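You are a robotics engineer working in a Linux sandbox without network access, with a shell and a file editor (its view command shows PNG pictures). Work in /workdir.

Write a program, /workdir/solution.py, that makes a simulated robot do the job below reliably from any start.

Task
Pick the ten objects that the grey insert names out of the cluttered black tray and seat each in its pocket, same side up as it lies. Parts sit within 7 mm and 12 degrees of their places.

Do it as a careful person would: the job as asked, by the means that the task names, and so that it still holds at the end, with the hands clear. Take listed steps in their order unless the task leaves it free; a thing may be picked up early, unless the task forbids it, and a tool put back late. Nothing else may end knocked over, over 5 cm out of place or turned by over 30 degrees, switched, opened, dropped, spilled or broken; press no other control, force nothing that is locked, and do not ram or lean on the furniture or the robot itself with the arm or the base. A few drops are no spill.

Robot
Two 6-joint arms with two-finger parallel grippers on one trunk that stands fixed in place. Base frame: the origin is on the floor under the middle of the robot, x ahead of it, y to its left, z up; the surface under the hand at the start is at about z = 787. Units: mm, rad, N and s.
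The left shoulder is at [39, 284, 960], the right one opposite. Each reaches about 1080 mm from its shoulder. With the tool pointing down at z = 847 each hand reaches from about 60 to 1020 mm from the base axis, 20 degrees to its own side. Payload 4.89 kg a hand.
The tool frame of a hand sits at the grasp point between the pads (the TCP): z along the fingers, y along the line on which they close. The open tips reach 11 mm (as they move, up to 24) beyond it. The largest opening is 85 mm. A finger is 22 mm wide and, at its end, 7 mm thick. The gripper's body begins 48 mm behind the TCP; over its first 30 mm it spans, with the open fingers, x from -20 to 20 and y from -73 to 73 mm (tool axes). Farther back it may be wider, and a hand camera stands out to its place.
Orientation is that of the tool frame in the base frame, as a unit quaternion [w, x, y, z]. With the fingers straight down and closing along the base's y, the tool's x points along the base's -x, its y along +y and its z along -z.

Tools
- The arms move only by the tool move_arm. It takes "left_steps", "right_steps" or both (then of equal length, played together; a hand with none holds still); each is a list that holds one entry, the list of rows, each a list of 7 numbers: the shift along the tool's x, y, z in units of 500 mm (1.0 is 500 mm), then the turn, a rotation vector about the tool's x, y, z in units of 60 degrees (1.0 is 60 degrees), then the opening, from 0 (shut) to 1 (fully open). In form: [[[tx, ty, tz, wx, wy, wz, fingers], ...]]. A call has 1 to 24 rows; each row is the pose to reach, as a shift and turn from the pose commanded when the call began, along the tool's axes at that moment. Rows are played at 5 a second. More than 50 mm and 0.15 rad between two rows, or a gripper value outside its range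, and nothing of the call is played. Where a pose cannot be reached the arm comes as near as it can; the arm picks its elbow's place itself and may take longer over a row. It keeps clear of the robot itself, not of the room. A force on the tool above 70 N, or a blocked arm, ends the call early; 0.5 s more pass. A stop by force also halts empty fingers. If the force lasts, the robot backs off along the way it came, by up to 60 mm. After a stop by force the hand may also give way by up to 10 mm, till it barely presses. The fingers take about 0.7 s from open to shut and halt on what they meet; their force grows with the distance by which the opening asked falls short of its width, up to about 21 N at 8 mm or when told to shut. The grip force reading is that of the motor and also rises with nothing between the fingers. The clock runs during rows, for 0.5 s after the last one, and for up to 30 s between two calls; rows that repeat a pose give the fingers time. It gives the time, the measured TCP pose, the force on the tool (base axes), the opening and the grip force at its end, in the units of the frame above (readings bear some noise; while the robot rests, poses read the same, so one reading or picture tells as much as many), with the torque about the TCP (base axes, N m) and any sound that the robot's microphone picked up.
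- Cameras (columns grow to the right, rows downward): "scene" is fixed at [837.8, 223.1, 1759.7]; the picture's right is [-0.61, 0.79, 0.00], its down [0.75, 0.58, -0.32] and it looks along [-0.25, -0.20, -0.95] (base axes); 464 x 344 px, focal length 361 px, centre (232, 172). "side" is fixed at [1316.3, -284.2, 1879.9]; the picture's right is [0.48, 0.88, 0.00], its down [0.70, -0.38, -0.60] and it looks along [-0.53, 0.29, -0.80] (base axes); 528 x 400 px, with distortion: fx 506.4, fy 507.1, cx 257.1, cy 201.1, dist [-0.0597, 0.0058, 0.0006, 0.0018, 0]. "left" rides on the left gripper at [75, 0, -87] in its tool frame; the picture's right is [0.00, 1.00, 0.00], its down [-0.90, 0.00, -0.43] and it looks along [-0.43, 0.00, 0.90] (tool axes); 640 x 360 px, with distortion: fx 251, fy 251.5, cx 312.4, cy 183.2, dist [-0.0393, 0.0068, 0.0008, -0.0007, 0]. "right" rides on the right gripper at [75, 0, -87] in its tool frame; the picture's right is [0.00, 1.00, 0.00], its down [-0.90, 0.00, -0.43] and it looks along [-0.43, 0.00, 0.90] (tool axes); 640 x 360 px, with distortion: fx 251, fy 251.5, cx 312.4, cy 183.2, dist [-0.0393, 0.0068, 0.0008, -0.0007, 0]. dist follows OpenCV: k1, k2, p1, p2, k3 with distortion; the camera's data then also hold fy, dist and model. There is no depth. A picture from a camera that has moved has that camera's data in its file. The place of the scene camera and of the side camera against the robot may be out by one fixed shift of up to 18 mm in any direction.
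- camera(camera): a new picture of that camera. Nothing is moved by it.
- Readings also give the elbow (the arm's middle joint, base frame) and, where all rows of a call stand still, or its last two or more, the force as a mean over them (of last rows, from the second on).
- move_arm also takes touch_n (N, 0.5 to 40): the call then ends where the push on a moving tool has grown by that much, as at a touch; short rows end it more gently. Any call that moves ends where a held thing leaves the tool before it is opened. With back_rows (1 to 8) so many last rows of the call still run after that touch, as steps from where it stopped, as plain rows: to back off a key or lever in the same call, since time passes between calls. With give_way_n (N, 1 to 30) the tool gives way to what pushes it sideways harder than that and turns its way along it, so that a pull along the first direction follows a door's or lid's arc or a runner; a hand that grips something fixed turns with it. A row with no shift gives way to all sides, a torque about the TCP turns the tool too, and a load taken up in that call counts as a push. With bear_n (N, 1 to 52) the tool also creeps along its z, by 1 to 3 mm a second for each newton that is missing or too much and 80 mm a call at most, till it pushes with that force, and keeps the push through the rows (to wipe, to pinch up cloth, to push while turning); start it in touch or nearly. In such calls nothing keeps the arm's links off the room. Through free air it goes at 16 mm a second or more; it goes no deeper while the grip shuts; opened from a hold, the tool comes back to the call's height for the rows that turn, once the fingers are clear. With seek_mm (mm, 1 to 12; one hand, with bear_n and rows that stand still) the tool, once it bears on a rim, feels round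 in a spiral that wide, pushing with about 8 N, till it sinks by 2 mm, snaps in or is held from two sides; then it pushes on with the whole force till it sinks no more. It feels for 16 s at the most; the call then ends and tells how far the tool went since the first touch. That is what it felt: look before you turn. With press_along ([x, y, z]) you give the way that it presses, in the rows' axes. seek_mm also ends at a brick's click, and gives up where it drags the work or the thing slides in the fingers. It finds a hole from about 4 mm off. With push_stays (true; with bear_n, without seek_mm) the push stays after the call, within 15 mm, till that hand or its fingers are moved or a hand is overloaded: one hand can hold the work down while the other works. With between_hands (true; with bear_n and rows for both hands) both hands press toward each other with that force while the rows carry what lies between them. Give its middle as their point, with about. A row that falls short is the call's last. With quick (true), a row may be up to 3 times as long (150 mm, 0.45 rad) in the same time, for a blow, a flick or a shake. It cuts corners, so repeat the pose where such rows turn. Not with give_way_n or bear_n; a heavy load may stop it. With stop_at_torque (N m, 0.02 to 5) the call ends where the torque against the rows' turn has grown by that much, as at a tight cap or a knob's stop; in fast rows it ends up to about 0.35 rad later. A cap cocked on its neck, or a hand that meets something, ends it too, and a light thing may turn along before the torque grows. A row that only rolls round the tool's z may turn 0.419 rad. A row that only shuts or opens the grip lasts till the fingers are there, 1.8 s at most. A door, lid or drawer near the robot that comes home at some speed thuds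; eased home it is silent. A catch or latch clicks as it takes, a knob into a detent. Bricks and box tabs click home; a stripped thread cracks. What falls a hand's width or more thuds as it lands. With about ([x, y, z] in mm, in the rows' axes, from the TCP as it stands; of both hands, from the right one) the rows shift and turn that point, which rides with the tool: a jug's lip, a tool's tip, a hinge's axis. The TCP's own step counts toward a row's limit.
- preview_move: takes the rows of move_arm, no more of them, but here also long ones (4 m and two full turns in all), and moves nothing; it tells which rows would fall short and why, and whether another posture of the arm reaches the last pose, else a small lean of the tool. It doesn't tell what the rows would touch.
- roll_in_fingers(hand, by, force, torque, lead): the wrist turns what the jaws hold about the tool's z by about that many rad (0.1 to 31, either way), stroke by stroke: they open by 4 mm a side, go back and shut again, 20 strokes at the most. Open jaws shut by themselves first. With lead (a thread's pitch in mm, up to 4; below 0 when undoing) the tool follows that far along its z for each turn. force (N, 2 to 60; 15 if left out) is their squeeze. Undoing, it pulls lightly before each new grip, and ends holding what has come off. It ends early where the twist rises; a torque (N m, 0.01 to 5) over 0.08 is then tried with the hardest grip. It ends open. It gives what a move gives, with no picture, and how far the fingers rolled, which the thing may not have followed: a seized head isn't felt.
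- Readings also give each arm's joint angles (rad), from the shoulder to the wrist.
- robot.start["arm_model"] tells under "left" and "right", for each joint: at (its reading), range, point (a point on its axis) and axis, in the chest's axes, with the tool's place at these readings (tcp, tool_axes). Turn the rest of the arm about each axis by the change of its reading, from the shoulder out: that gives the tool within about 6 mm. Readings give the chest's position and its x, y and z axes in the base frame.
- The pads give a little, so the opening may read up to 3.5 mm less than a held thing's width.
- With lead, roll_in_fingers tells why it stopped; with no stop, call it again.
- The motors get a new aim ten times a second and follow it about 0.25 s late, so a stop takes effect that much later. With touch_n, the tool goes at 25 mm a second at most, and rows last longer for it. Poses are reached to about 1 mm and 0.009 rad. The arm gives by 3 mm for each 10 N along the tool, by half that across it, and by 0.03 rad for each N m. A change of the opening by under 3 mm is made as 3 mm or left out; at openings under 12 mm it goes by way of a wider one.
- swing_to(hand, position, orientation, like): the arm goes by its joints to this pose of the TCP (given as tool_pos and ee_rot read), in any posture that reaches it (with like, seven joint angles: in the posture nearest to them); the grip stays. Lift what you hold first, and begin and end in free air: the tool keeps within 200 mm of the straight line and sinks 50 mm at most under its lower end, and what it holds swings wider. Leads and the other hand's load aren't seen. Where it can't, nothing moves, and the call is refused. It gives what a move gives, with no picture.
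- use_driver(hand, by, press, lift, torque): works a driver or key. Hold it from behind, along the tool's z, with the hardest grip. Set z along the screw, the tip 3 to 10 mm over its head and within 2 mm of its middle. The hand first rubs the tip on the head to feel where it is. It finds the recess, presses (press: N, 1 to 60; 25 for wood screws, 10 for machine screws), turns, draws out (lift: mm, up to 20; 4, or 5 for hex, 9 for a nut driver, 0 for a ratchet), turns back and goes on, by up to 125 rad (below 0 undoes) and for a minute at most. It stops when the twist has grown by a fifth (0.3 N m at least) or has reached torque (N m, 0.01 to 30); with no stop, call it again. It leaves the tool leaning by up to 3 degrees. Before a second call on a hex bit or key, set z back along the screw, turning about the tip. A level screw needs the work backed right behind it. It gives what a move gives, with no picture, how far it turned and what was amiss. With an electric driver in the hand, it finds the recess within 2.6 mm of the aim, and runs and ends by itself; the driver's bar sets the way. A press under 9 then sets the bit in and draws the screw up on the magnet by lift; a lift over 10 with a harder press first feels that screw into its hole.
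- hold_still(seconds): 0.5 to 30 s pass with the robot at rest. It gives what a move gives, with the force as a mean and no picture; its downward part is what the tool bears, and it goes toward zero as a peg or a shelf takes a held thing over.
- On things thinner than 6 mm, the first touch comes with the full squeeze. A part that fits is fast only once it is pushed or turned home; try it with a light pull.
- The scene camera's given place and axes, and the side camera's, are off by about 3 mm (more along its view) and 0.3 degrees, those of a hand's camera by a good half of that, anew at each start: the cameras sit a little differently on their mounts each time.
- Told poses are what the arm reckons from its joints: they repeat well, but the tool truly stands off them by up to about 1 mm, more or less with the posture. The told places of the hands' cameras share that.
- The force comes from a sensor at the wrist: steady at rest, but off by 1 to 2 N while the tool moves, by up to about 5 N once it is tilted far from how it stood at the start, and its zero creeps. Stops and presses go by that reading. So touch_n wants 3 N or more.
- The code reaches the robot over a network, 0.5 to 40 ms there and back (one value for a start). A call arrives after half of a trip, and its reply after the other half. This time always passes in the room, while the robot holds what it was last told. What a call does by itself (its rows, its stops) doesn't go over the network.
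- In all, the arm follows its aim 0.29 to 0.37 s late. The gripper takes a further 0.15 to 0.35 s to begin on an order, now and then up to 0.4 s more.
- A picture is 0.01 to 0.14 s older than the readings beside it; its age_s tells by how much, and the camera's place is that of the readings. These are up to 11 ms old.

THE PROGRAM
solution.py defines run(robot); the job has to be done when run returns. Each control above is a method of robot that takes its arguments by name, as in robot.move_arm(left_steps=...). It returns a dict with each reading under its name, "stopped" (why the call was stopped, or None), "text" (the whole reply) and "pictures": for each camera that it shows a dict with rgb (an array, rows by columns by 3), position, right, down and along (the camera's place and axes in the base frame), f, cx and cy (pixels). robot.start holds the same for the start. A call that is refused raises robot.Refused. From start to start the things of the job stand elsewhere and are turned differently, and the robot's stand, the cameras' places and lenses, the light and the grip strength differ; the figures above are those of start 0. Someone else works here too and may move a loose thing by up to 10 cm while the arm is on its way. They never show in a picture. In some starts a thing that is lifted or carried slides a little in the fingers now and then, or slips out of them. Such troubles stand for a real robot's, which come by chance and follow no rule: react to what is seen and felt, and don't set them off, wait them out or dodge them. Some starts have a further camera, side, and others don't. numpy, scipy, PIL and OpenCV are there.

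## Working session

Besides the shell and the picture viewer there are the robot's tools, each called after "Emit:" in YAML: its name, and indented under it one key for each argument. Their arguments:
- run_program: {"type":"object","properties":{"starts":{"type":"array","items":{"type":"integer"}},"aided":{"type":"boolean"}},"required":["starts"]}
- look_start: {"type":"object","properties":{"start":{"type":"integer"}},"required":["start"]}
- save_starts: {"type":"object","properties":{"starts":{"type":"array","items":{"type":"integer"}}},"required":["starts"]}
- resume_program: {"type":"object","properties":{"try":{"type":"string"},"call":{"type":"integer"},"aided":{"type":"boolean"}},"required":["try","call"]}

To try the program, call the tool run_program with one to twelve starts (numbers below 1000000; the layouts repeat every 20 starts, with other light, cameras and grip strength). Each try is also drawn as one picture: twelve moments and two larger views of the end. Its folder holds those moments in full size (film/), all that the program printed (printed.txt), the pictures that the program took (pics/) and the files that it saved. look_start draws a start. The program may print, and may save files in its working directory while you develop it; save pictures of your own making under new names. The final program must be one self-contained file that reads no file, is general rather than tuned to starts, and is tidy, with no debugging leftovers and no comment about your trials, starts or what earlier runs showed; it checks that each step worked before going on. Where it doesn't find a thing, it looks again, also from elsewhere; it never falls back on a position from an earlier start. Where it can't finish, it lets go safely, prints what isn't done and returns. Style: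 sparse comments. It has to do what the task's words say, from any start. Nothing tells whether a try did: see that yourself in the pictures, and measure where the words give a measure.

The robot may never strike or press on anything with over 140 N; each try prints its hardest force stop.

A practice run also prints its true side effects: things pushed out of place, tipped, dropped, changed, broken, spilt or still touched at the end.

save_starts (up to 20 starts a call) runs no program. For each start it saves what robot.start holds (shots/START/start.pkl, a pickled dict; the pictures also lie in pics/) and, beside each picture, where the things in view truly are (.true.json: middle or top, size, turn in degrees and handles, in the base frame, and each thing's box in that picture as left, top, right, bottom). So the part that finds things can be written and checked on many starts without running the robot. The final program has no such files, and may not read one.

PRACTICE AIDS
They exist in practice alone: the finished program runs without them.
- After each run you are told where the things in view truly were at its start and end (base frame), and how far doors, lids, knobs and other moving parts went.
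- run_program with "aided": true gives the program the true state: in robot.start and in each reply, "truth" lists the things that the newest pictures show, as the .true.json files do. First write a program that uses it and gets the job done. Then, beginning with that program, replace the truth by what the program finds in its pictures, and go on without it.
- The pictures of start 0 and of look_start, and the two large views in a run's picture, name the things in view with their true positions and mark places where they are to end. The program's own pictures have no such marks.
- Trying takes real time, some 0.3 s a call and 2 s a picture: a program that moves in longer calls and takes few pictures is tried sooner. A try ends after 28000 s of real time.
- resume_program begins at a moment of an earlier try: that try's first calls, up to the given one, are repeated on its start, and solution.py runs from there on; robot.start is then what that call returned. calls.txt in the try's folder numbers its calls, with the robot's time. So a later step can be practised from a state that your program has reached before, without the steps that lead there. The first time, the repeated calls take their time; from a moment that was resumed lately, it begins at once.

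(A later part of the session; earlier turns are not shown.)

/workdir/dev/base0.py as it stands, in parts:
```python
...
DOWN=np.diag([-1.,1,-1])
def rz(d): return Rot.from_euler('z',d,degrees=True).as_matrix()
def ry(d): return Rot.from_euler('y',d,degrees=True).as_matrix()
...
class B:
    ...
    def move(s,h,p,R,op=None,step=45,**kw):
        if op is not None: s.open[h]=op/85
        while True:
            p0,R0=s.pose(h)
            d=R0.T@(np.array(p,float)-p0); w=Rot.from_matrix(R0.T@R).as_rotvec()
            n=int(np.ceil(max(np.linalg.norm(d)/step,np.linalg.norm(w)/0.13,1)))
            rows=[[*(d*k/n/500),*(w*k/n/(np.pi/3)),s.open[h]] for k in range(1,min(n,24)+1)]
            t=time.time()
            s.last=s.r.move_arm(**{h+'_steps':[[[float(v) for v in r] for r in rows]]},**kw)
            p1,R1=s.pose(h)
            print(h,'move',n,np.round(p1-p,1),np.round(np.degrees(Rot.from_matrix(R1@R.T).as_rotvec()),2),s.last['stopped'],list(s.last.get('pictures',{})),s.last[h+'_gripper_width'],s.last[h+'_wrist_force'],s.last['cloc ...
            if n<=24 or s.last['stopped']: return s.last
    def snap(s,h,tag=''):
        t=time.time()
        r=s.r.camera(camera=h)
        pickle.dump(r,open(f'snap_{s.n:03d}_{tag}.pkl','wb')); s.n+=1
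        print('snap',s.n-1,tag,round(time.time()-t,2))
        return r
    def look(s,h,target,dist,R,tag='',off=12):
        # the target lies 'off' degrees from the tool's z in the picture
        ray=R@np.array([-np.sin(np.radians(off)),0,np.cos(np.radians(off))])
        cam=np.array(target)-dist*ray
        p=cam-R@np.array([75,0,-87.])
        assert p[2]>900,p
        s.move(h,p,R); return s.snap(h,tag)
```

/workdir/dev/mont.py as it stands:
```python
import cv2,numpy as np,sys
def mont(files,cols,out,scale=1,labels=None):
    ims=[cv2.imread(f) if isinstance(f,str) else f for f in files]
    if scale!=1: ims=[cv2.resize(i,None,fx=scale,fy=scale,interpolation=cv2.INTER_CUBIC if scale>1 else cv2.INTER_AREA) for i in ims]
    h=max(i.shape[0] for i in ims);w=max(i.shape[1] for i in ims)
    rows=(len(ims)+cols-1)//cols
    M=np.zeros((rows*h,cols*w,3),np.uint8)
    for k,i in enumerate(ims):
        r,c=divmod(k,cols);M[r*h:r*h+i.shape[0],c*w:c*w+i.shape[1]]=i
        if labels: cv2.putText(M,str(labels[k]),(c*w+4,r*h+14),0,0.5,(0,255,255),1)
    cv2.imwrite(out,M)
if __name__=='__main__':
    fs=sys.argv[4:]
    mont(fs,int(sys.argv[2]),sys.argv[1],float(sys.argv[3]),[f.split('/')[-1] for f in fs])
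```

View /workdir/view/a.png

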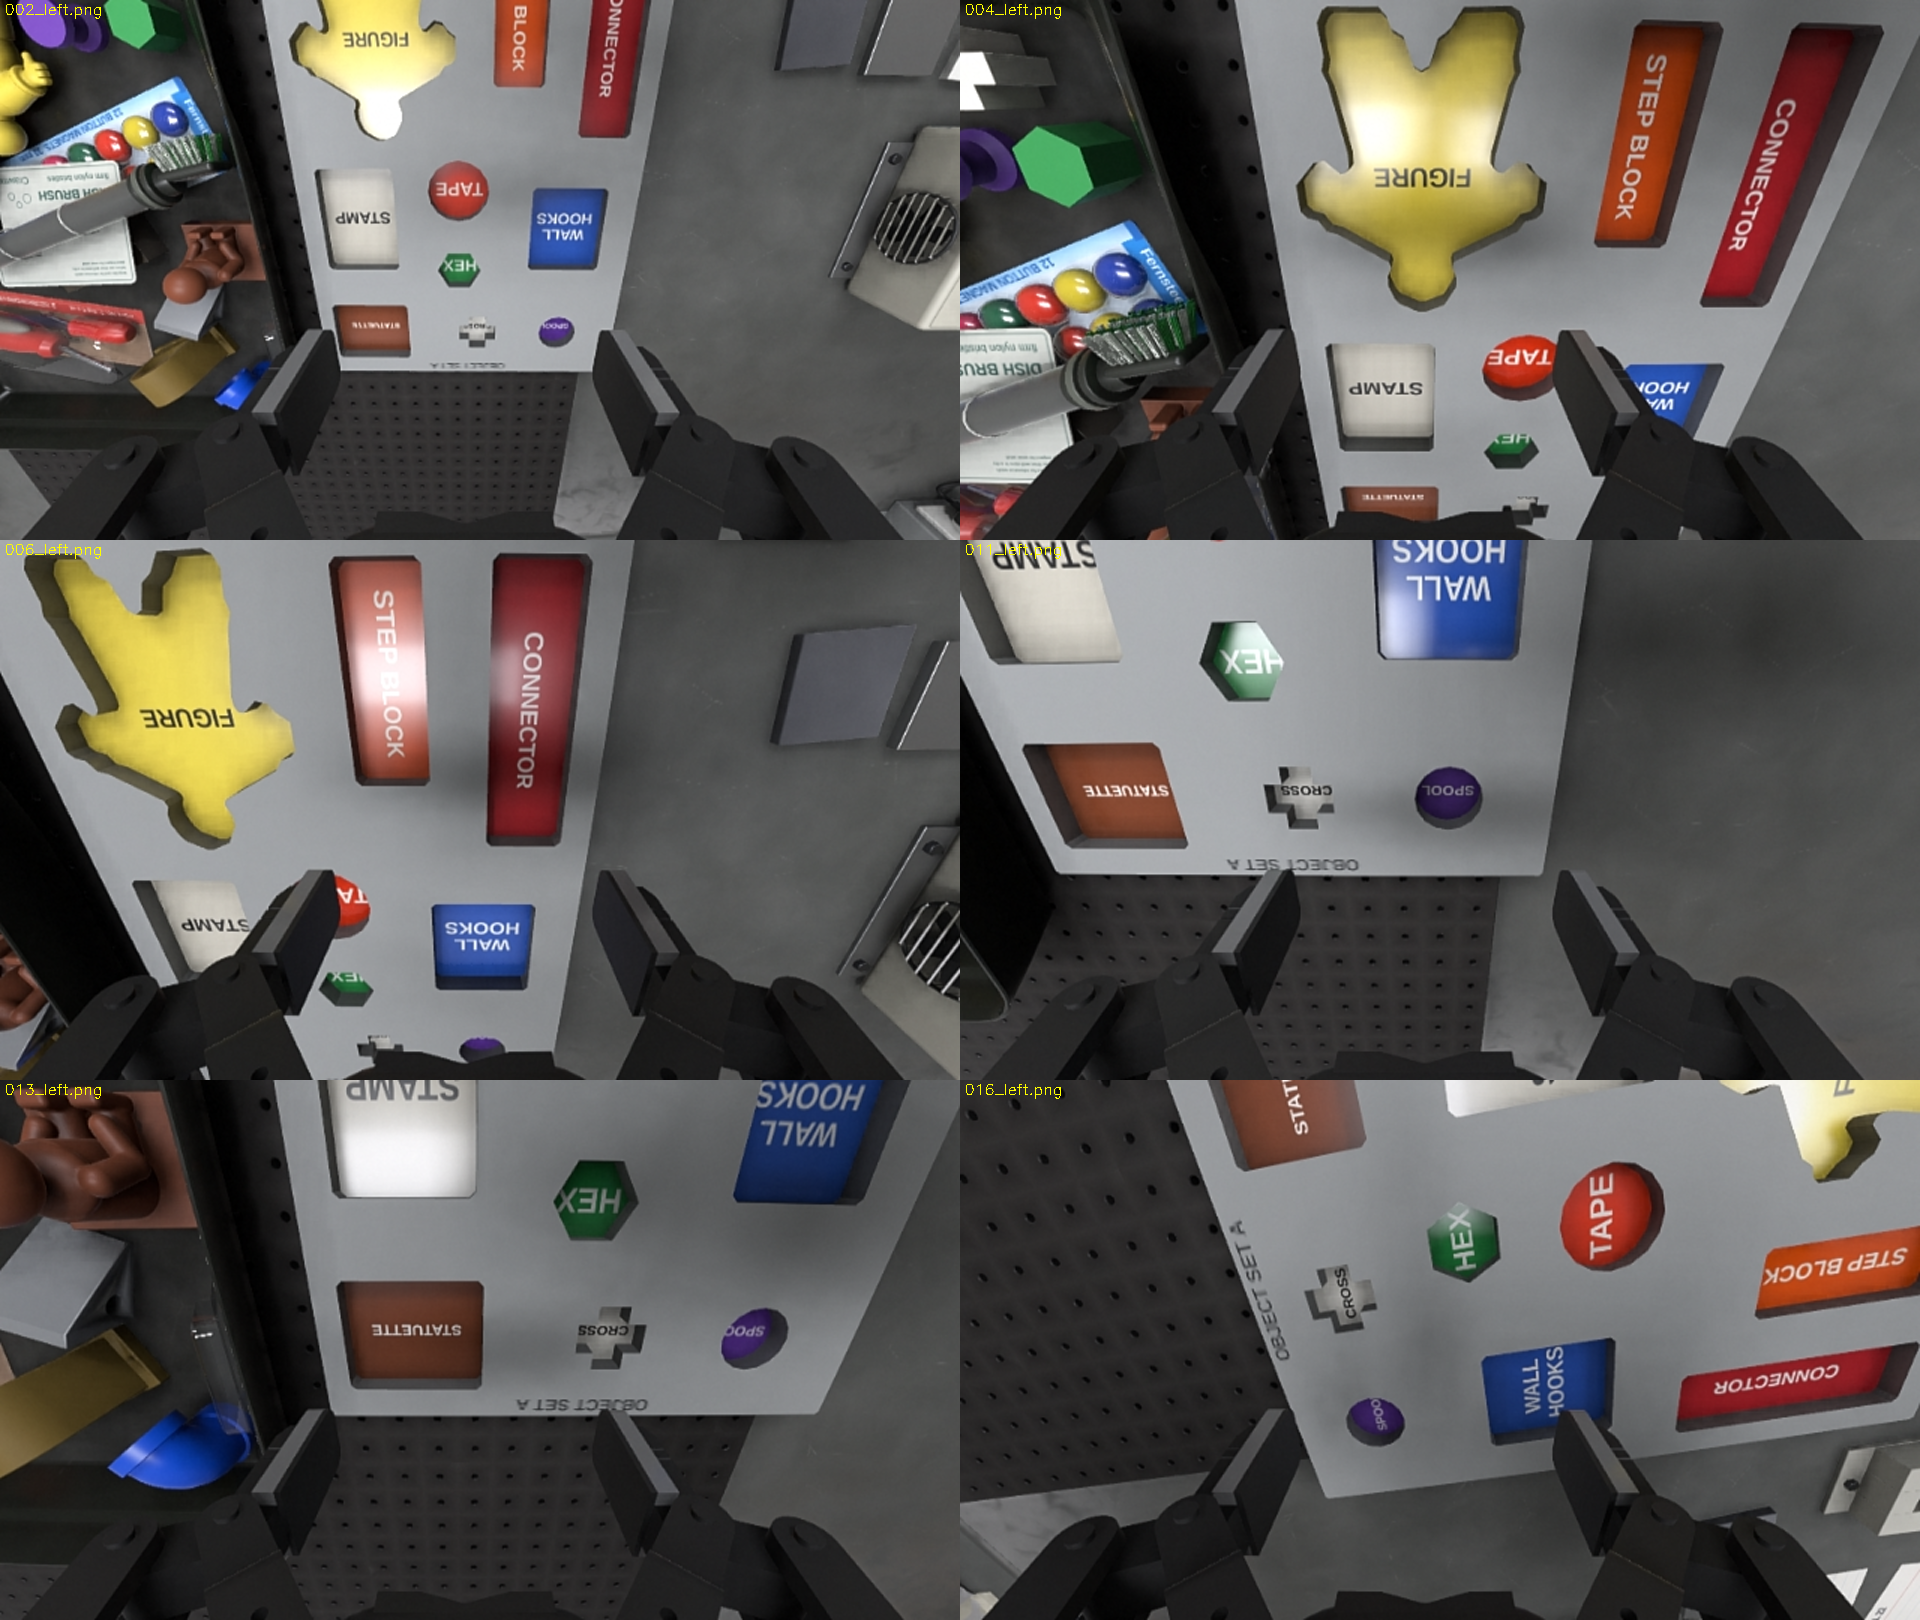

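View /workdir/view/b.png

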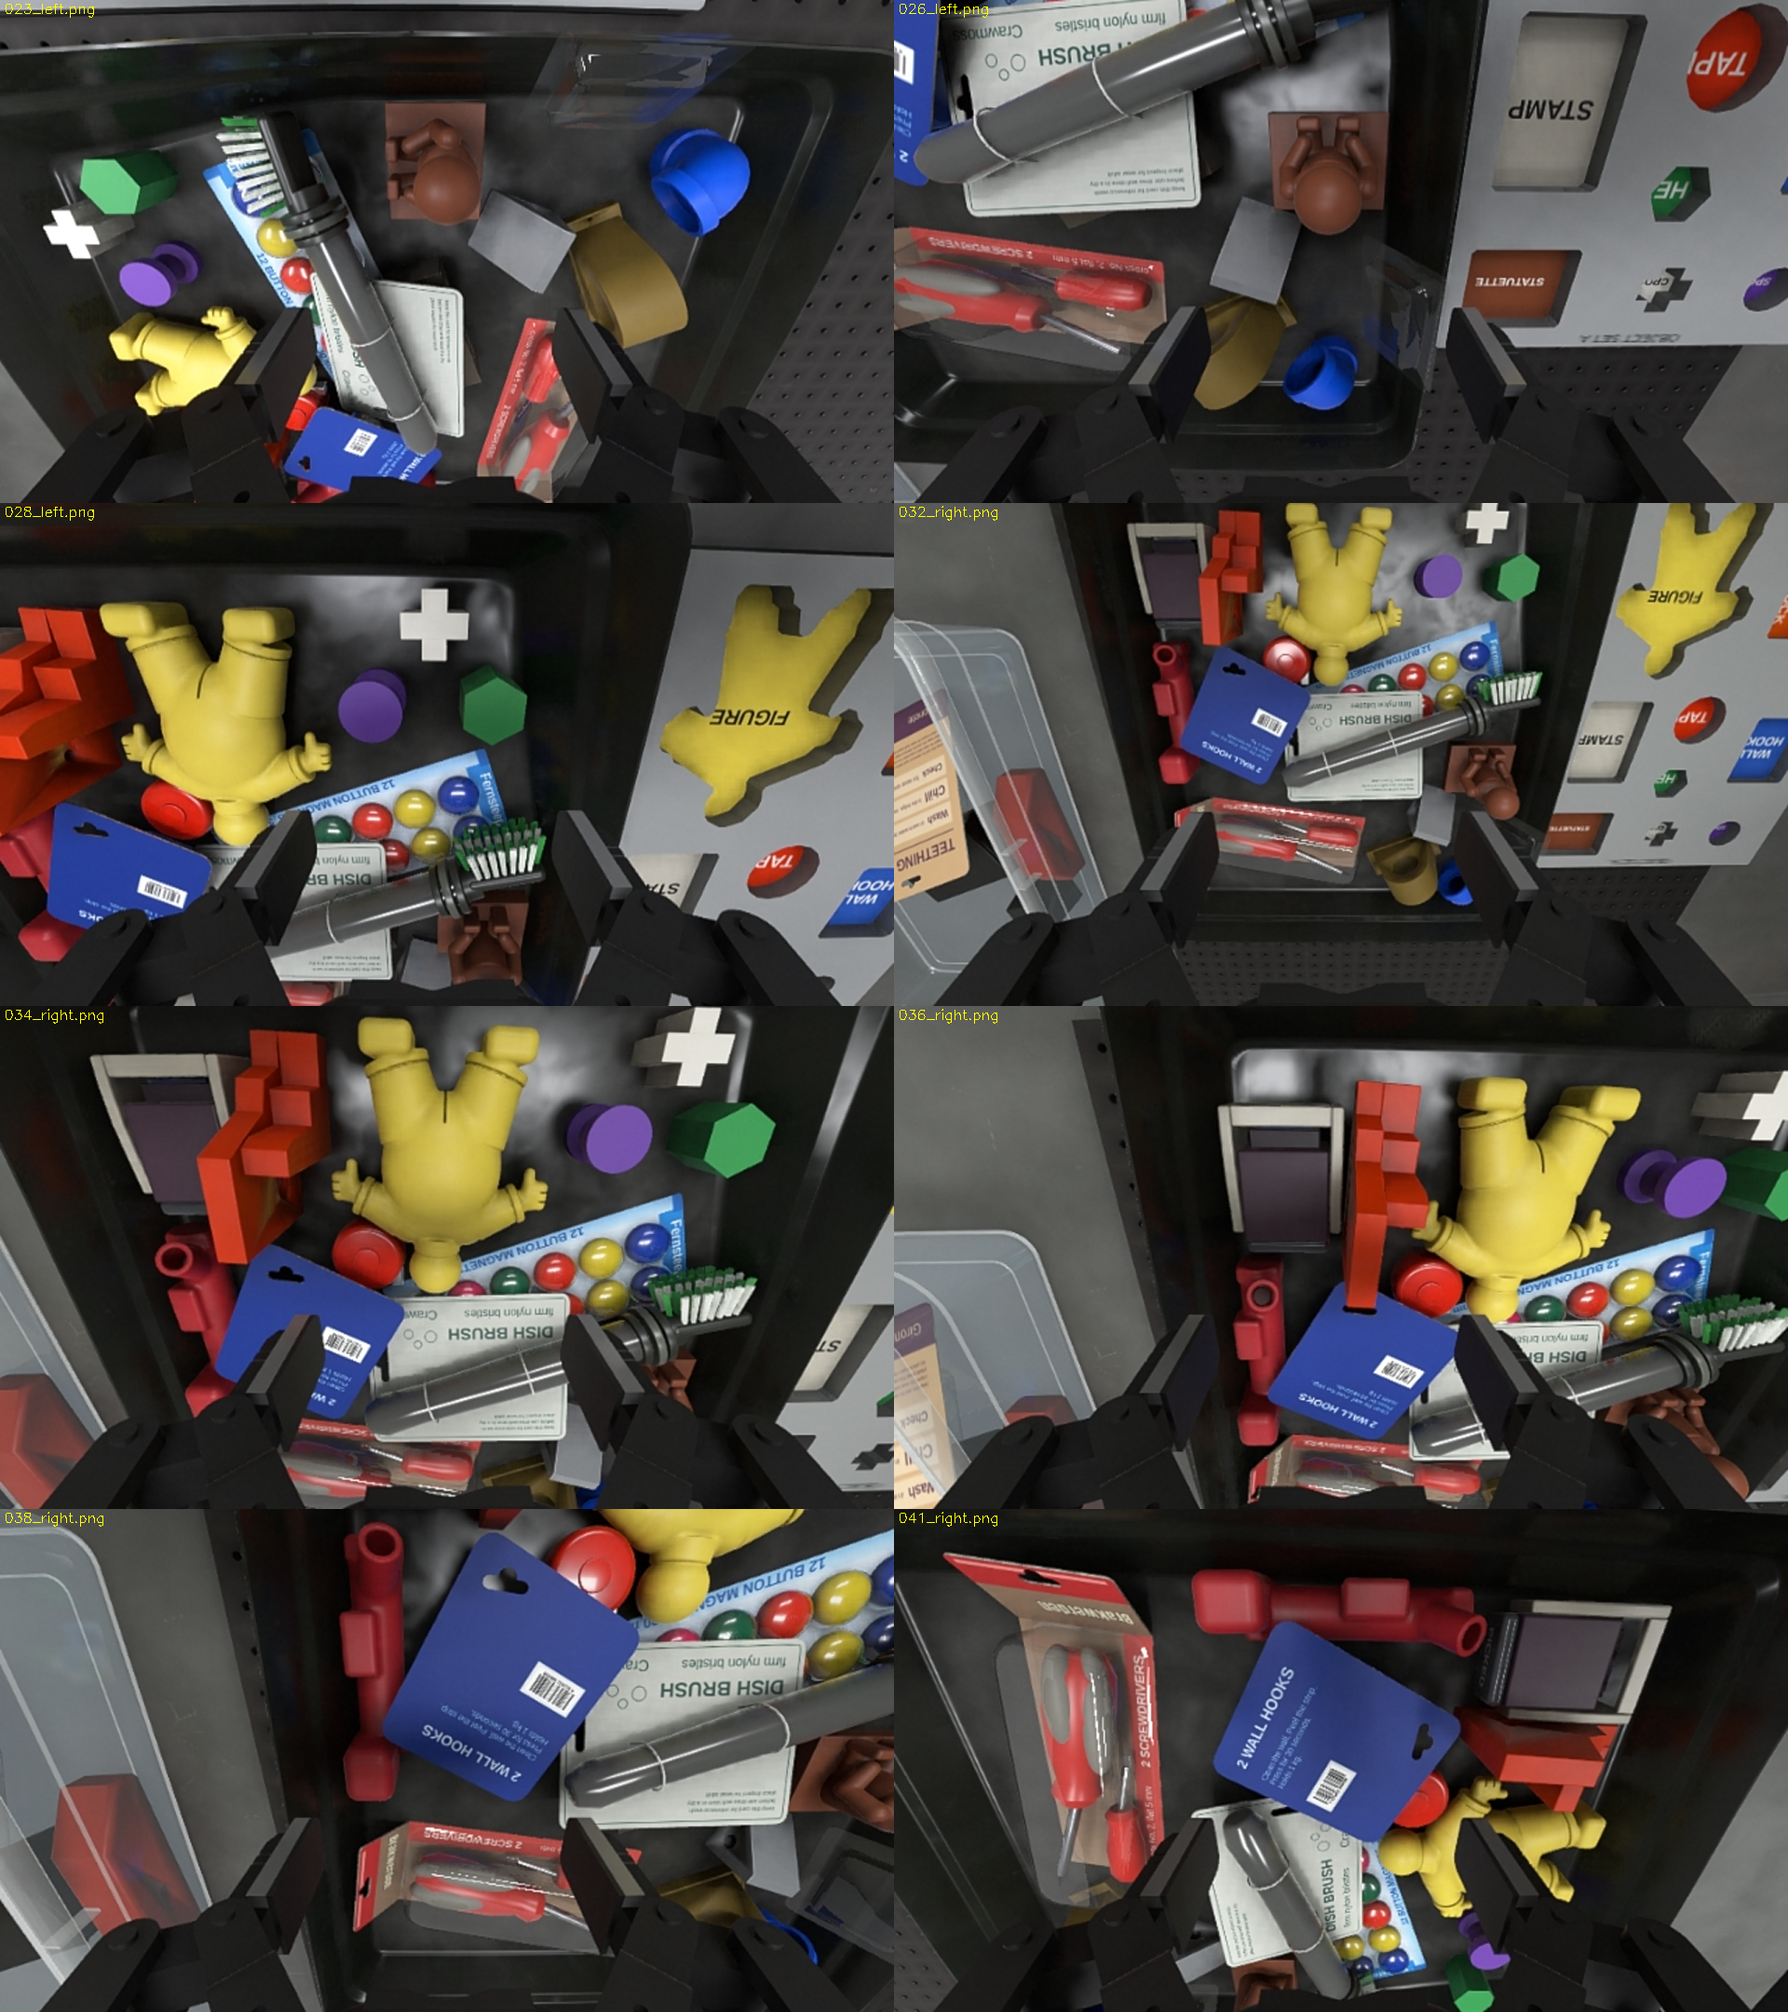

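```bash
cd /workdir; cat > dev/t1.py <<'E'
import pickle,numpy as np,cv2,sys
sys.path.insert(0,'dev')
from mont import mont
from scipy.spatial.transform import Rotation as Rot
ims=[]
for s in range(20):
    d=pickle.load(open(f'shots/{s}/start.pkl','rb'))
    for h in('left','right'):
        w,x,y,z=d[h+'_ee_rot'];R=Rot.from_quat([x,y,z,w]).as_matrix();p=d['pictures'][h]
        print(s,h,np.round(R.T@(p['position']-d[h+'_tool_pos']),1),np.round(R.T@p['along'],4),np.round(R.T@p['right'],4),p['cx'],p['cy'],p['fy'])
    ims.append(d['pictures']['left']['rgb'][:,:,::-1])
mont(ims,4,'view/a.png',0.75,list(range(20)))
E
python3 dev/t1.py
```

```text
0 left [ 75.8   0.1 -87.9] [-0.4308 -0.002   0.9025] [-9.0e-04  1.0e+00  1.9e-03] 312.4 183.2 251.5
0 right [ 75.5   1.  -86.7] [-0.431  -0.0027  0.9023] [-9.0e-04  1.0e+00  2.6e-03] 312.4 183.2 251.5
1 left [ 74.1  -0.2 -87.7] [-0.4329  0.0013  0.9014] [ 1.7e-03  1.0e+00 -6.0e-04] 312.4 183.2 251.5
1 right [ 74.7  -0.9 -86.7] [-0.4325  0.001   0.9017] [ 3.e-04  1.e+00 -9.e-04] 312.4 183.2 251.5
2 left [ 76.3   0.4 -87.5] [-4.308e-01  5.000e-04  9.024e-01] [ 2.e-04  1.e+00 -5.e-04] 312.4 183.2 251.5
2 right [ 75.6   0.4 -86.7] [-4.304e-01  4.000e-04  9.026e-01] [7.e-04 1.e+00 0.e+00] 312.4 183.2 251.5
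3 left [ 75.1  -0.4 -87.6] [-4.302e-01 -7.000e-04  9.028e-01] [-1.7e-03  1.0e+00 -1.0e-04] 312.4 183.2 251.5
3 right [ 75.4  -0.2 -86.8] [-4.304e-01 -4.000e-04  9.027e-01] [-2.e-03  1.e+00 -5.e-04] 312.4 183.2 251.5
4 left [ 75.3  -0.8 -88.1] [-4.309e-01 -7.000e-04  9.025e-01] [0.001  1.     0.0013] 312.4 183.2 251.5
4 right [ 75.6  -0.4 -86.6] [-0.4314  0.0012  0.9022] [ 2.0e-04  1.0e+00 -1.1e-03] 312.4 183.2 251.5
5 left [ 74.9  -0.3 -87.8] [-4.325e-01 -1.000e-04  9.017e-01] [-4.e-04  1.e+00 -1.e-04] 312.4 183.2 251.5
5 right [ 75.   -0.6 -87. ] [-0.4305  0.      0.9026] [-5.e-04  1.e+00 -2.e-04] 312.4 183.2 251.5
6 left [ 75.6   0.1 -87.8] [-0.4297  0.0015  0.903 ] [-0.      1.     -0.0017] 312.4 183.2 251.5
6 right [ 75.    0.9 -86.8] [-4.294e-01  9.000e-04  9.031e-01] [ 2.e-04  1.e+00 -8.e-04] 312.4 183.2 251.5
7 left [ 74.5  -0.7 -88. ] [-0.4305  0.001   0.9026] [ 4.e-04  1.e+00 -9.e-04] 312.4 183.2 251.5
7 right [ 75.3  -0.7 -86.5] [-0.4299  0.      0.9029] [-7.e-04  1.e+00 -3.e-04] 312.4 183.2 251.5
8 left [ 75.6   0.9 -87.8] [-0.4302 -0.0012  0.9027] [-1.1e-03  1.0e+00  8.0e-04] 312.4 183.2 251.5
8 right [ 74.4   0.9 -86.5] [-4.299e-01 -4.000e-04  9.028e-01] [-9.e-04  1.e+00  0.e+00] 312.4 183.2 251.5
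9 left [ 75.8   0.  -87.9] [-4.305e-01  1.000e-04  9.026e-01] [1.6e-03 1.0e+00 7.0e-04] 312.4 183.2 251.5
9 right [ 75.7   0.5 -86.6] [-4.309e-01  3.000e-04  9.024e-01] [1.e-03 1.e+00 1.e-04] 312.4 183.2 251.5
10 left [ 74.9   0.6 -87.8] [-4.298e-01 -4.000e-04  9.029e-01] [1.e-03 1.e+00 9.e-04] 312.4 183.2 251.5
10 right [ 74.2   0.2 -86.6] [-4.308e-01 -1.000e-04  9.025e-01] [1.6e-03 1.0e+00 9.0e-04] 312.4 183.2 251.5
11 left [ 74.9   0.7 -87.8] [-4.307e-01  7.000e-04  9.025e-01] [ 3.e-04  1.e+00 -6.e-04] 312.4 183.2 251.5
11 right [ 74.4   0.4 -86.8] [-4.298e-01 -7.000e-04  9.029e-01] [-5.e-04  1.e+00  6.e-04] 312.4 183.2 251.5
12 left [ 75.9  -0.6 -87.5] [-0.4317 -0.0011  0.9019] [-2.0e-04  1.0e+00  1.1e-03] 312.4 183.2 251.5
12 right [ 75.7   0.  -86.6] [-4.306e-01 -6.000e-04  9.025e-01] [-4.e-04  1.e+00  5.e-04] 312.4 183.2 251.5
13 left [ 74.8  -0.4 -87.8] [-4.299e-01 -4.000e-04  9.030e-01] [-7.e-04  1.e+00  0.e+00] 312.4 183.2 251.5
13 right [ 75.3  -0.4 -86.9] [-0.4301  0.0015  0.9028] [-2.0e-04  1.0e+00 -1.8e-03] 312.4 183.2 251.5
14 left [ 74.4  -0.3 -87.8] [-4.302e-01 -8.000e-04  9.027e-01] [-5.e-04  1.e+00  5.e-04] 312.4 183.2 251.5
14 right [ 75.   -0.5 -86.9] [-4.308e-01 -2.000e-04  9.024e-01] [-3.e-04  1.e+00  1.e-04] 312.4 183.2 251.5
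15 left [ 74.5  -0.7 -88. ] [-4.312e-01 -1.000e-04  9.022e-01] [1.3e-03 1.0e+00 7.0e-04] 312.4 183.2 251.5
15 right [ 75.5  -0.9 -86.5] [-4.309e-01  4.000e-04  9.024e-01] [ 7.e-04  1.e+00 -2.e-04] 312.4 183.2 251.5
16 left [ 75.6   0.7 -88. ] [-4.310e-01  9.000e-04  9.024e-01] [2.7e-03 1.0e+00 2.0e-04] 312.4 183.2 251.5
16 right [ 74.8   0.9 -86.9] [-0.4304  0.0017  0.9026] [ 2.1e-03  1.0e+00 -8.0e-04] 312.4 183.2 251.5
17 left [ 74.9   1.  -87.9] [-0.4306  0.001   0.9025] [ 1.e-03  1.e+00 -6.e-04] 312.4 183.2 251.5
17 right [ 74.3   0.7 -86.2] [-4.296e-01  3.000e-04  9.031e-01] [ 2.e-04  1.e+00 -3.e-04] 312.4 183.2 251.5
18 left [ 74.4   0.4 -87.9] [-4.293e-01  3.000e-04  9.033e-01] [ 3.e-04  1.e+00 -1.e-04] 312.4 183.2 251.5
18 right [ 74.3  -0.3 -86.6] [-0.4305 -0.0014  0.9025] [-1.0e-04  1.0e+00  1.5e-03] 312.4 183.2 251.5
19 left [ 75.7   0.2 -87.7] [-0.4319 -0.0014  0.9019] [-7.0e-04  1.0e+00  1.2e-03] 312.4 183.2 251.5
19 right [ 75.6   0.4 -86.8] [-4.311e-01 -6.000e-04  9.023e-01] [-2.e-04  1.e+00  6.e-04] 312.4 183.2 251.5
```

View /workdir/view/a.png

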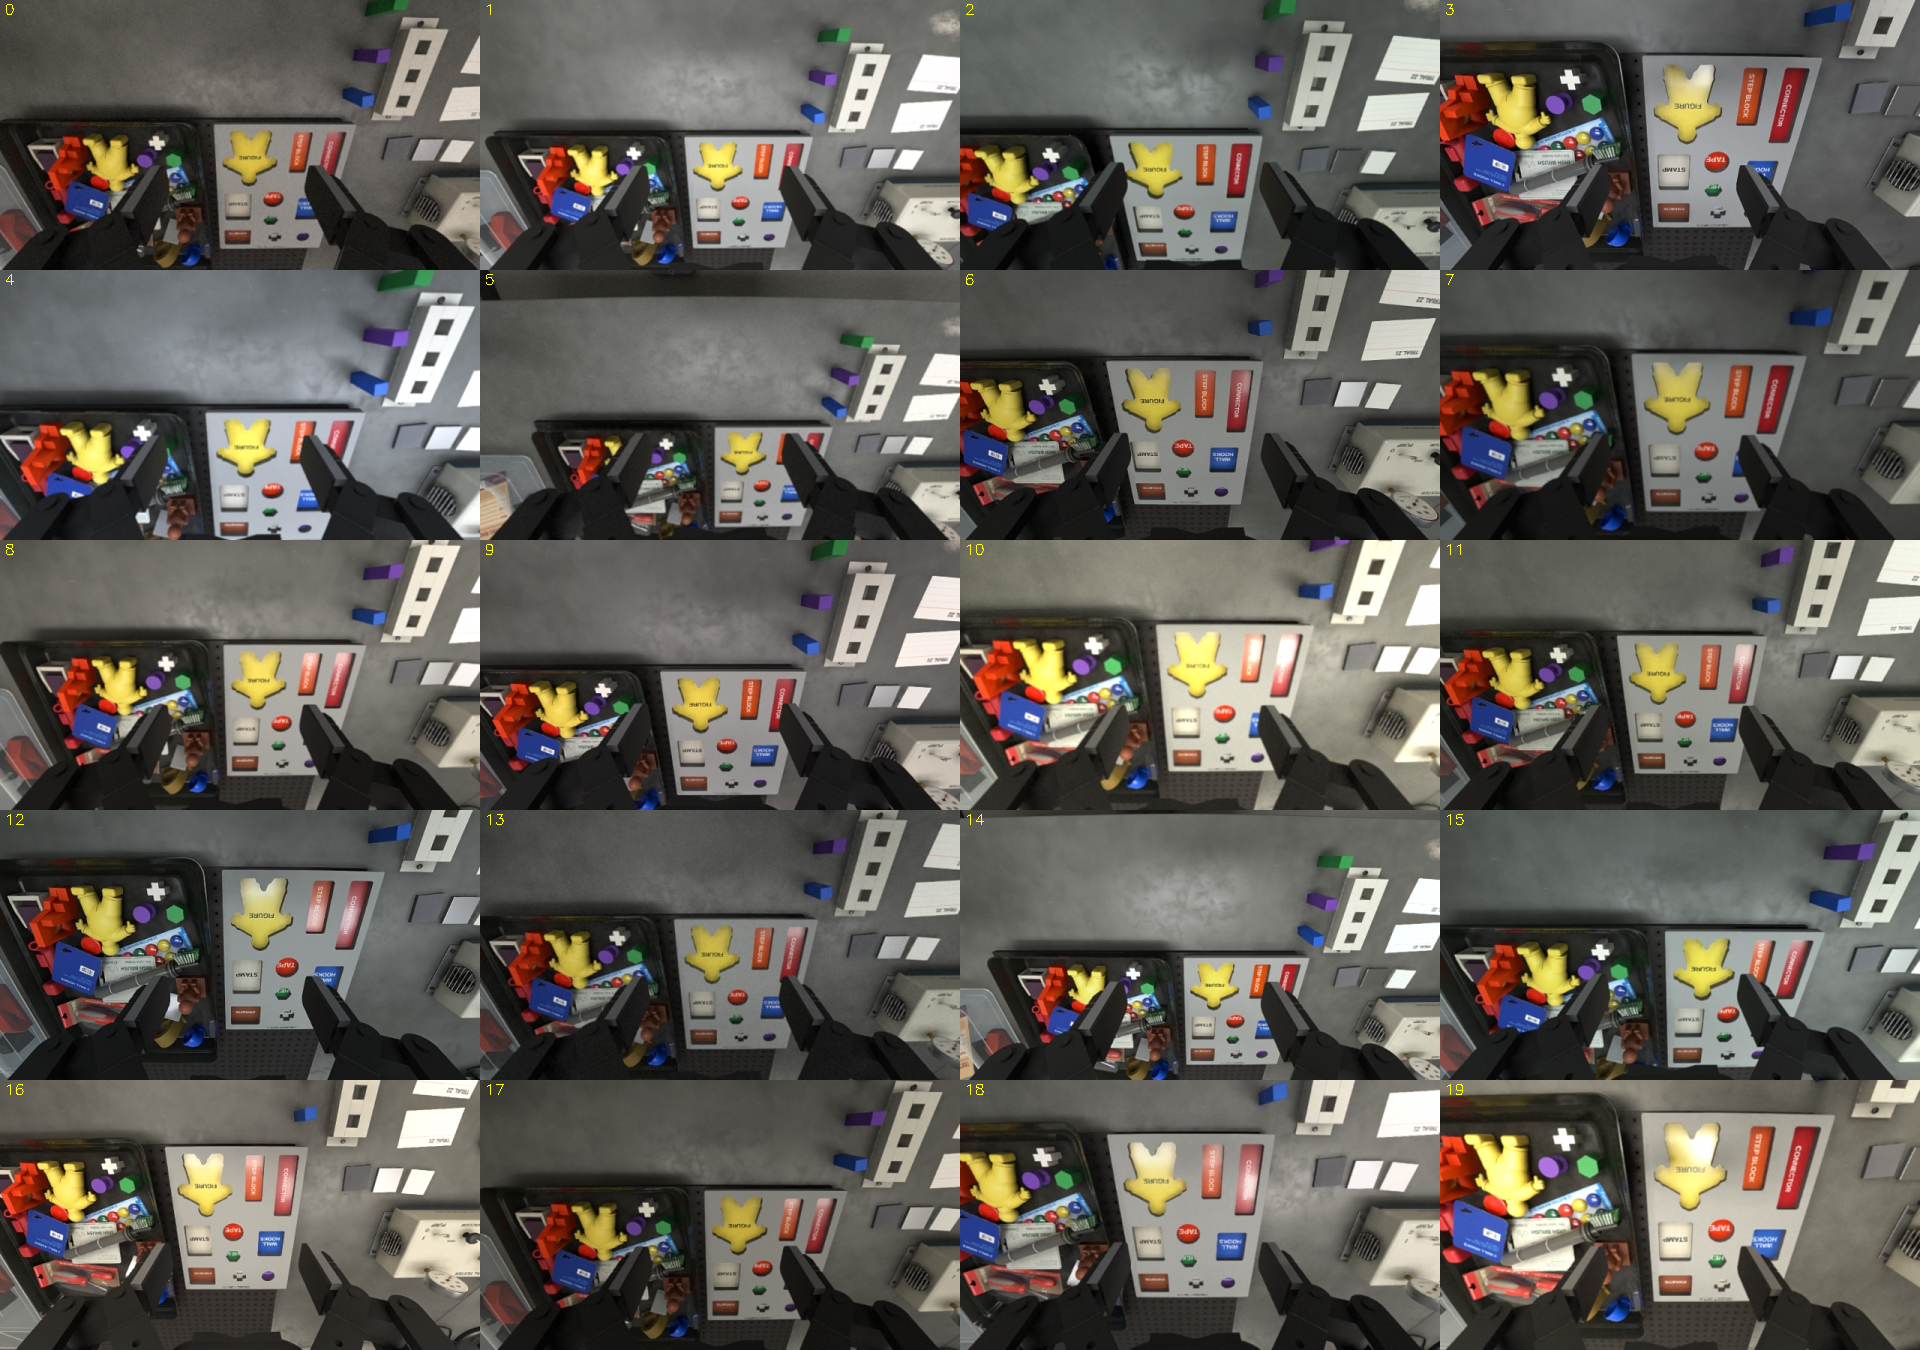

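```bash
cd /workdir; cat > dev/v0.py <<'E'
import pickle,numpy as np,cv2,sys,glob
from mont import mont
from scipy.spatial.transform import Rotation as Rot
class V:
    def __init__(s,pic):
        s.rgb=pic['rgb'];s.p=np.array(pic['position'],float)
        s.R=Rot.from_matrix(np.array([pic['right'],pic['down'],pic['along']]).T).as_matrix()
        s.f=np.array([pic['f'],pic.get('fy',pic['f'])]);s.c=np.array([pic['cx'],pic['cy']]);s.d=pic.get('dist',np.zeros(5))
    def proj(s,P):
        q=(np.asarray(P)-s.p)@s.R
        return s.pc(q)
    def pc(s,q):
        z=np.maximum(q[...,2],1);x=q[...,0]/z;y=q[...,1]/z;r=np.minimum(x*x+y*y,4)
        k1,k2,p1,p2,k3=s.d;g=1+r*(k1+r*(k2+r*k3))
        return np.stack([x*g+2*p1*x*y+p2*(r+2*x*x),y*g+p1*(r+2*y*y)+2*p2*x*y],-1)*s.f+s.c
    def ortho(s,x0,x1,y0,y1,z,res):
        X,Y=np.meshgrid(np.arange(x0,x1,res),np.arange(y0,y1,res),indexing='ij')
        uv=s.proj(np.stack([X,Y,X*0+z],-1)).astype(np.float32)
        return cv2.remap(s.rgb,uv[...,0],uv[...,1],cv2.INTER_CUBIC)
def load(run,pat='*'):
    out=[]
    for f in sorted(glob.glob(f'/workdir/runs/{run}/snap_{pat}.pkl')):
        r=pickle.load(open(f,'rb'));(h,p),=r['pictures'].items();v=V(p);v.h=h;v.name=f.split('snap_')[1][:-4];v.r=r;out.append(v)
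    return out
E
cat > dev/t2.py <<'E'
from v0 import *
vs=load('003_start3','*ins')
O=[v.ortho(690-215,690+215,170-165,170+165,819,0.33333) for v in vs]
mont([o[:,:,::-1] for o in O],5,'/workdir/view/a.png',0.38)
A=np.array(O).astype(float);A[A.sum(-1)==0]=np.nan
M=np.nanmedian(A[[0,1,2,3,4,5,6]],0)
M=np.nan_to_num(M).astype(np.uint8)[:,:,::-1].copy()
for x in range(-200,201,20):
    cv2.putText(M,str(x),(0,(x+215)*3+4),0,0.4,(0,255,255))
    for y in range(-160,161,20): cv2.circle(M,((y+165)*3,(x+215)*3),1,(255,0,255),-1)
for y in range(-140,161,20): cv2.putText(M,str(y),((y+165)*3-12,12),0,0.4,(0,255,255))
cv2.imwrite('/workdir/view/b.png',M)
E
cd dev; python3 t2.py
```

```text
/workdir/dev/t2.py:6: RuntimeWarning: All-NaN slice encountered
  M=np.nanmedian(A[[0,1,2,3,4,5,6]],0)
```

View /workdir/view/b.png

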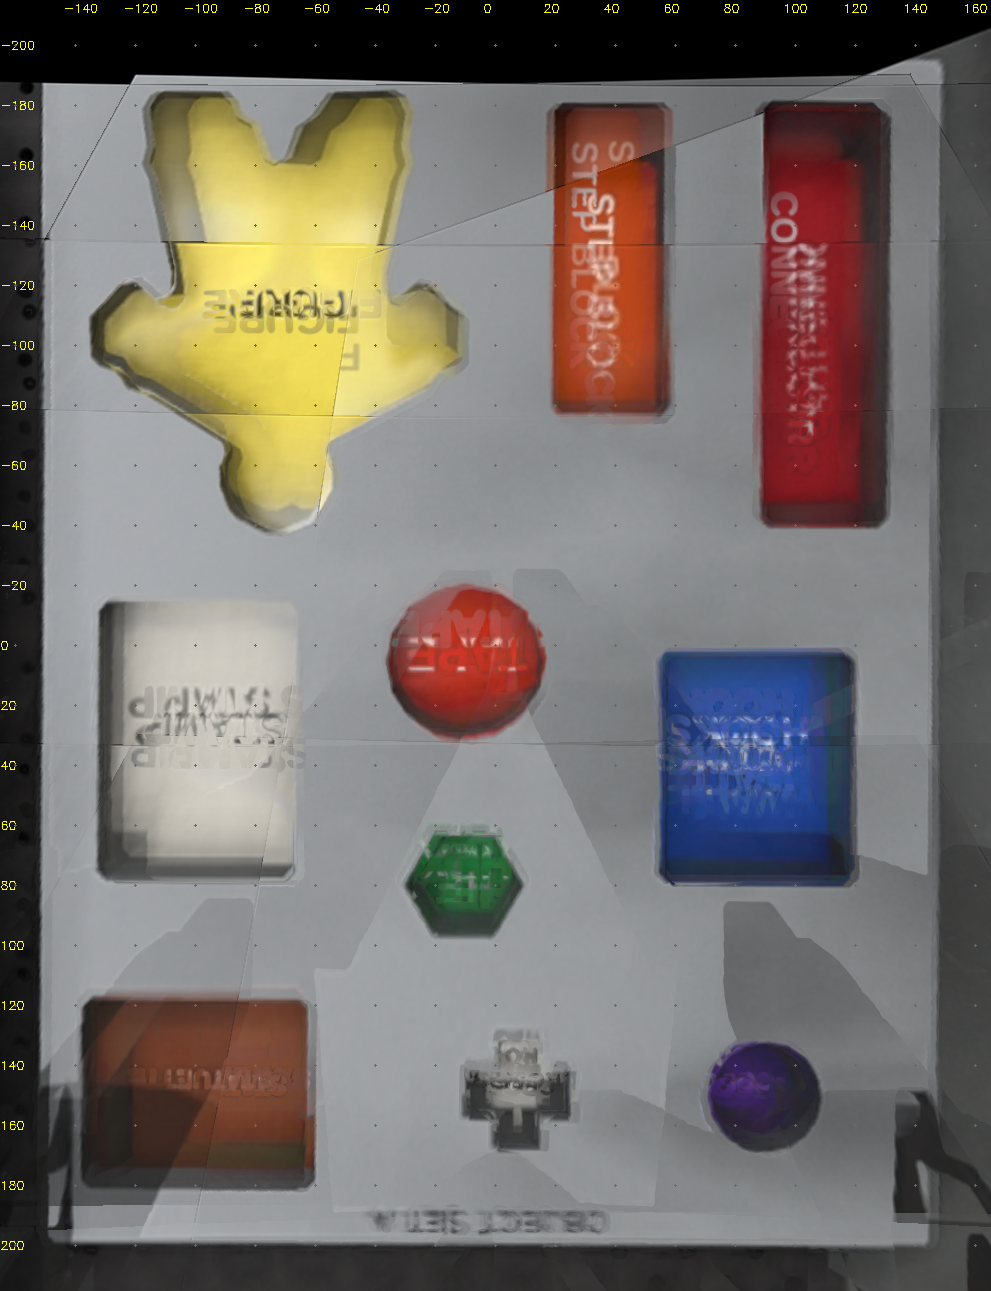

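```bash
cd /workdir; python3 - <<'E'
s=open('dev/base0.py').read()
s=s.replace("        pickle.dump(r,","        r['last']={k:v for k,v in s.last.items() if k!='pictures'}\n        pickle.dump(r,")
s=s.replace("        print('snap',s.n-1,tag,round(time.time()-t,2))\n","")
s=s.replace("list(s.last.get('pictures',{})),","")
open('dev/base0.py','w').write(s)
E
cat dev/base0.py > solution.py; cat >> solution.py <<'E'
def run(robot):
    b=B(robot)
    I=np.array([690,170,819.])
    b.move('right',[400,-420,1100],DOWN)
    for dx,dy,d,yaw,tilt in[(-60,0,330,0,0),(-140,-70,190,0,15),(-140,80,190,0,15),(0,-60,190,0,15),(0,60,190,0,15),(110,60,190,0,15),(110,-60,190,0,15),
         (60,0,230,0,-25),(80,0,220,70,0),(-80,0,220,70,0),(-80,0,220,-70,0),(80,0,220,-70,0),(80,0,220,-140,0),(-60,0,220,-140,0)]:
        b.look('left',I+[dx,dy,0],d,rz(yaw)@ry(tilt)@DOWN,'ins')
    b.move('left',[380,100,950],DOWN)
    for op in(85,70,55,40,25,12,0):
        b.move('left',[380,100,840],DOWN,op);b.move('left',[380,100,822],DOWN,op)
        b.snap('left','fing')
        r=b.move('left',[380,100,790],DOWN,op,step=2,touch_n=3)
        r=b.last=robot.hold_still(seconds=0.6)
        print('TOUCH',op,r['left_gripper_width'],r['left_tool_pos'],r['left_wrist_force'])
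    # one hand seen by the other
    b.move('left',[380,100,900],DOWN,85)
    b.move('left',[420,0,900],rz(90)@DOWN,85)
    R=rz(90)@ry(-55)@DOWN
    b.move('right',[400,-330,1100],R)
    b.look('right',[420,0,940],260,R,'grip')
    b.move('left',[420,0,900],rz(90)@DOWN,35);b.last=robot.hold_still(seconds=1);b.snap('right','grip')
    b.move('left',[420,0,900],rz(90)@DOWN,0);b.last=robot.hold_still(seconds=1);b.snap('right','grip')
    b.move('left',[420,0,900],DOWN,0);b.snap('right','grip')
E
```

```text
(no output)
```

Emit:
run_program:
  starts: [3]
  aided: true

```text
start 3: the program ran to its end; ended at 96 s after 78 calls; force stops 0; side effects: none; picture: runs/004_start3/film.png
truly, at the start (base frame, mm): toy figure middle [588.0, -219.0, 824.0], turned -93.0 degrees; printed step block middle [567.0, -300.0, 840.0], turned -94.0 degrees; wall hook pack middle [690.0, -306.0, 821.0], turned -119.0 degrees; pipe connector middle [687.0, -375.0, 828.0], turned -90.0 degrees; self-inking stamp middle [561.0, -351.0, 821.0], turned 89.0 degrees; round tape measure middle [638.0, -264.0, 815.0], turned -90.0 degrees; hex prism middle [567.0, -69.0, 820.0], turned 0.0 degrees; spool middle [567.0, -132.0, 821.0], turned -90.0 degrees; cross block middle [526.0, -100.0, 818.0], turned -90.0 degrees; printed statuette middle [753.0, -61.0, 846.0], turned -90.0 degrees; kit insert middle [690.0, 170.0, 809.0], turned -90.0 degrees; stamp grip middle [576.0, -351.0, 820.0], slid to -0.0 (shut 0.0, open 11.0); dish brush middle [701.0, -153.0, 841.0], turned -71.0 degrees; square peg middle [430.0, 302.0, 822.0], turned -78.0 degrees; magnet pack middle [673.0, -151.0, 809.0], turned -70.0 degrees; empty blister middle [845.0, -22.0, 840.0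], turned -90.0 degrees
truly, at the end (base frame, mm): toy figure middle [588.0, -219.0, 824.0], turned -93.0 degrees; printed step block middle [567.0, -300.0, 840.0], turned -94.0 degrees; wall hook pack middle [690.0, -306.0, 821.0], turned -119.0 degrees; pipe connector middle [687.0, -375.0, 828.0], turned -90.0 degrees; self-inking stamp middle [561.0, -351.0, 821.0], turned 89.0 degrees; round tape measure middle [638.0, -264.0, 815.0], turned -90.0 degrees; hex prism middle [567.0, -69.0, 820.0], turned 0.0 degrees; spool middle [567.0, -132.0, 821.0], turned -90.0 degrees; cross block middle [526.0, -100.0, 818.0], turned -90.0 degrees; printed statuette middle [753.0, -61.0, 846.0], turned -90.0 degrees; magnet pack middle [673.0, -151.0, 809.0], turned -70.0 degrees; square peg middle [430.0, 302.0, 822.0], turned -78.0 degrees; dish brush middle [701.0, -153.0, 841.0], turned -71.0 degrees; square peg middle [355.0, 306.0, 822.0], turned -84.0 degrees; kit insert middle [690.0, 170.0, 809.0], turned -90.0 degrees; square peg middle [280.0, 310.0, 822.0], turned -90.0 degrees
truly, parts that move: stamp grip slides from 0 (shut) to 11 (open) mm: -0 at the start, -0 to -0 on the way, -0 at the end
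 [380.1, 99.7, 807.2] [-0.1, -0.1, 0.2]
left move 1 [0.  1.2 0. ] [ 0.    0.46 -0.23] None 40.3 [-0.2, -0.4, 0.1] 54.8 1.36
left move 1 [ 0.1 -0.9  0.2] [ 0.   -0.11 -0.23] None 40.3 [-0.6, 0.5, 0.4] 55.7 0.76
left move 17 [ 0.4 -0.1 19.7] [ 0.   -0.11  0.34] stopped in row 9 (left hand): the force on the tool changed by as much as was asked; the commanded pose now lies on the row's line, as far along as the tool got 40.3 [-0.2, 0.2, 1.3] 58.1 1.82
TOUCH 40 40.3 [380.3, 99.8, 809.8] [-0.1, 0.2, 0.7]
left move 1 [-0.5 -0.3 -0.4] [ 0.   -0.11 -0.23] None 25.2 [-0.4, 0.1, 0.0] 60.8 0.91
left move 1 [ 0.4 -0.5  0.1] [ 0.   -0.11 -0.23] None 25.2 [0.0, -0.4, 0.3] 61.8 0.72
left move 17 [-0.1  0.  21.1] [ 0.   -0.11  0.34] stopped in row 8 (left hand): the force on the tool changed by as much as was asked; the commanded pose now lies on the row's line, as far along as the tool got 25.2 [-0.1, 0.2, 0.5] 64.0 2.44
TOUCH 25 25.2 [379.9, 100.0, 811.1] [-0.4, 0.1, 0.4]
left move 1 [ 0.1 -0.1  0.2] [ 0.   -0.11 -0.23] None 12.4 [-0.3, 0.0, -0.2] 66.7 1.48
left move 1 [0.2 0.2 0. ] [ 0.    0.34 -0.23] None 12.4 [-0.4, -0.1, 0.5] 67.7 0.94
left move 17 [ 0.2 -0.2 21.6] [ 0.    0.34 -0.11] stopped in row 8 (left hand): the force on the tool changed by as much as was asked; the commanded pose now lies on the row's line, as far along as the tool got 12.4 [-0.3, -0.4, 1.2] 69.8 2.31
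TOUCH 12 12.4 [380.2, 99.8, 811.7] [-0.5, -0.4, 0.5]
left move 1 [-0.4  0.3 -0.3] [ 0.   -0.23  0.46] None 0.0 [0.1, 0.5, -0.5] 72.6 1.78
left move 1 [-0.4  0.3  0.4] [ 0.   -0.11 -0.11] None 0.0 [0.1, -0.6, 0.4] 73.5 1.13
left move 17 [-0.3  0.  21.2] [ 0.   -0.11 -0.11] stopped in row 8 (left hand): the force on the tool changed by as much as was asked; the commanded pose now lies on the row's line, as far along as the tool got 0.0 [0.0, 0.1, 1.1] 75.7 2.3
TOUCH 0 0.0 [379.7, 100.0, 811.2] [-0.1, -0.2, 0.4]
left move 2 [ 0.6 -0.3 -0.2] [ 0.11  0.23 -0.11] None 85.3 [0.0, 0.0, 0.6] 78.0 0.96
left move 13 [0.3 0.3 0.3] [0.   0.16 0.  ] None 85.3 [-0.4, 0.2, 0.1] 81.3 3.11
right move 14 [-0.1  0.  -0.3] [ 0.27 -0.25 -0.22] None 85.3 [0.7, -0.4, -0.9] 84.8 4.49
right move 5 [-0.9 -0.1 -0.5] [-0.46  0.32  0.44] None 85.3 [1.0, -1.1, -1.4] 86.5 1.92
left move 1 [ 0.  -0.3  0.1] [0.   0.16 0.  ] None 35.3 [-0.2, 0.2, 0.1] 88.2 1.75
left move 1 [-0.1 -0.3  0.1] [ 0.08 -0.41  0.  ] None 0.0 [0.0, 0.4, -0.1] 91.4 1.83
left move 13 [-0.4  0.2  0.2] [-0.34  0.23  0.11] None 0.0 [-0.3, 0.0, 0.1] 96.3 2.91
```

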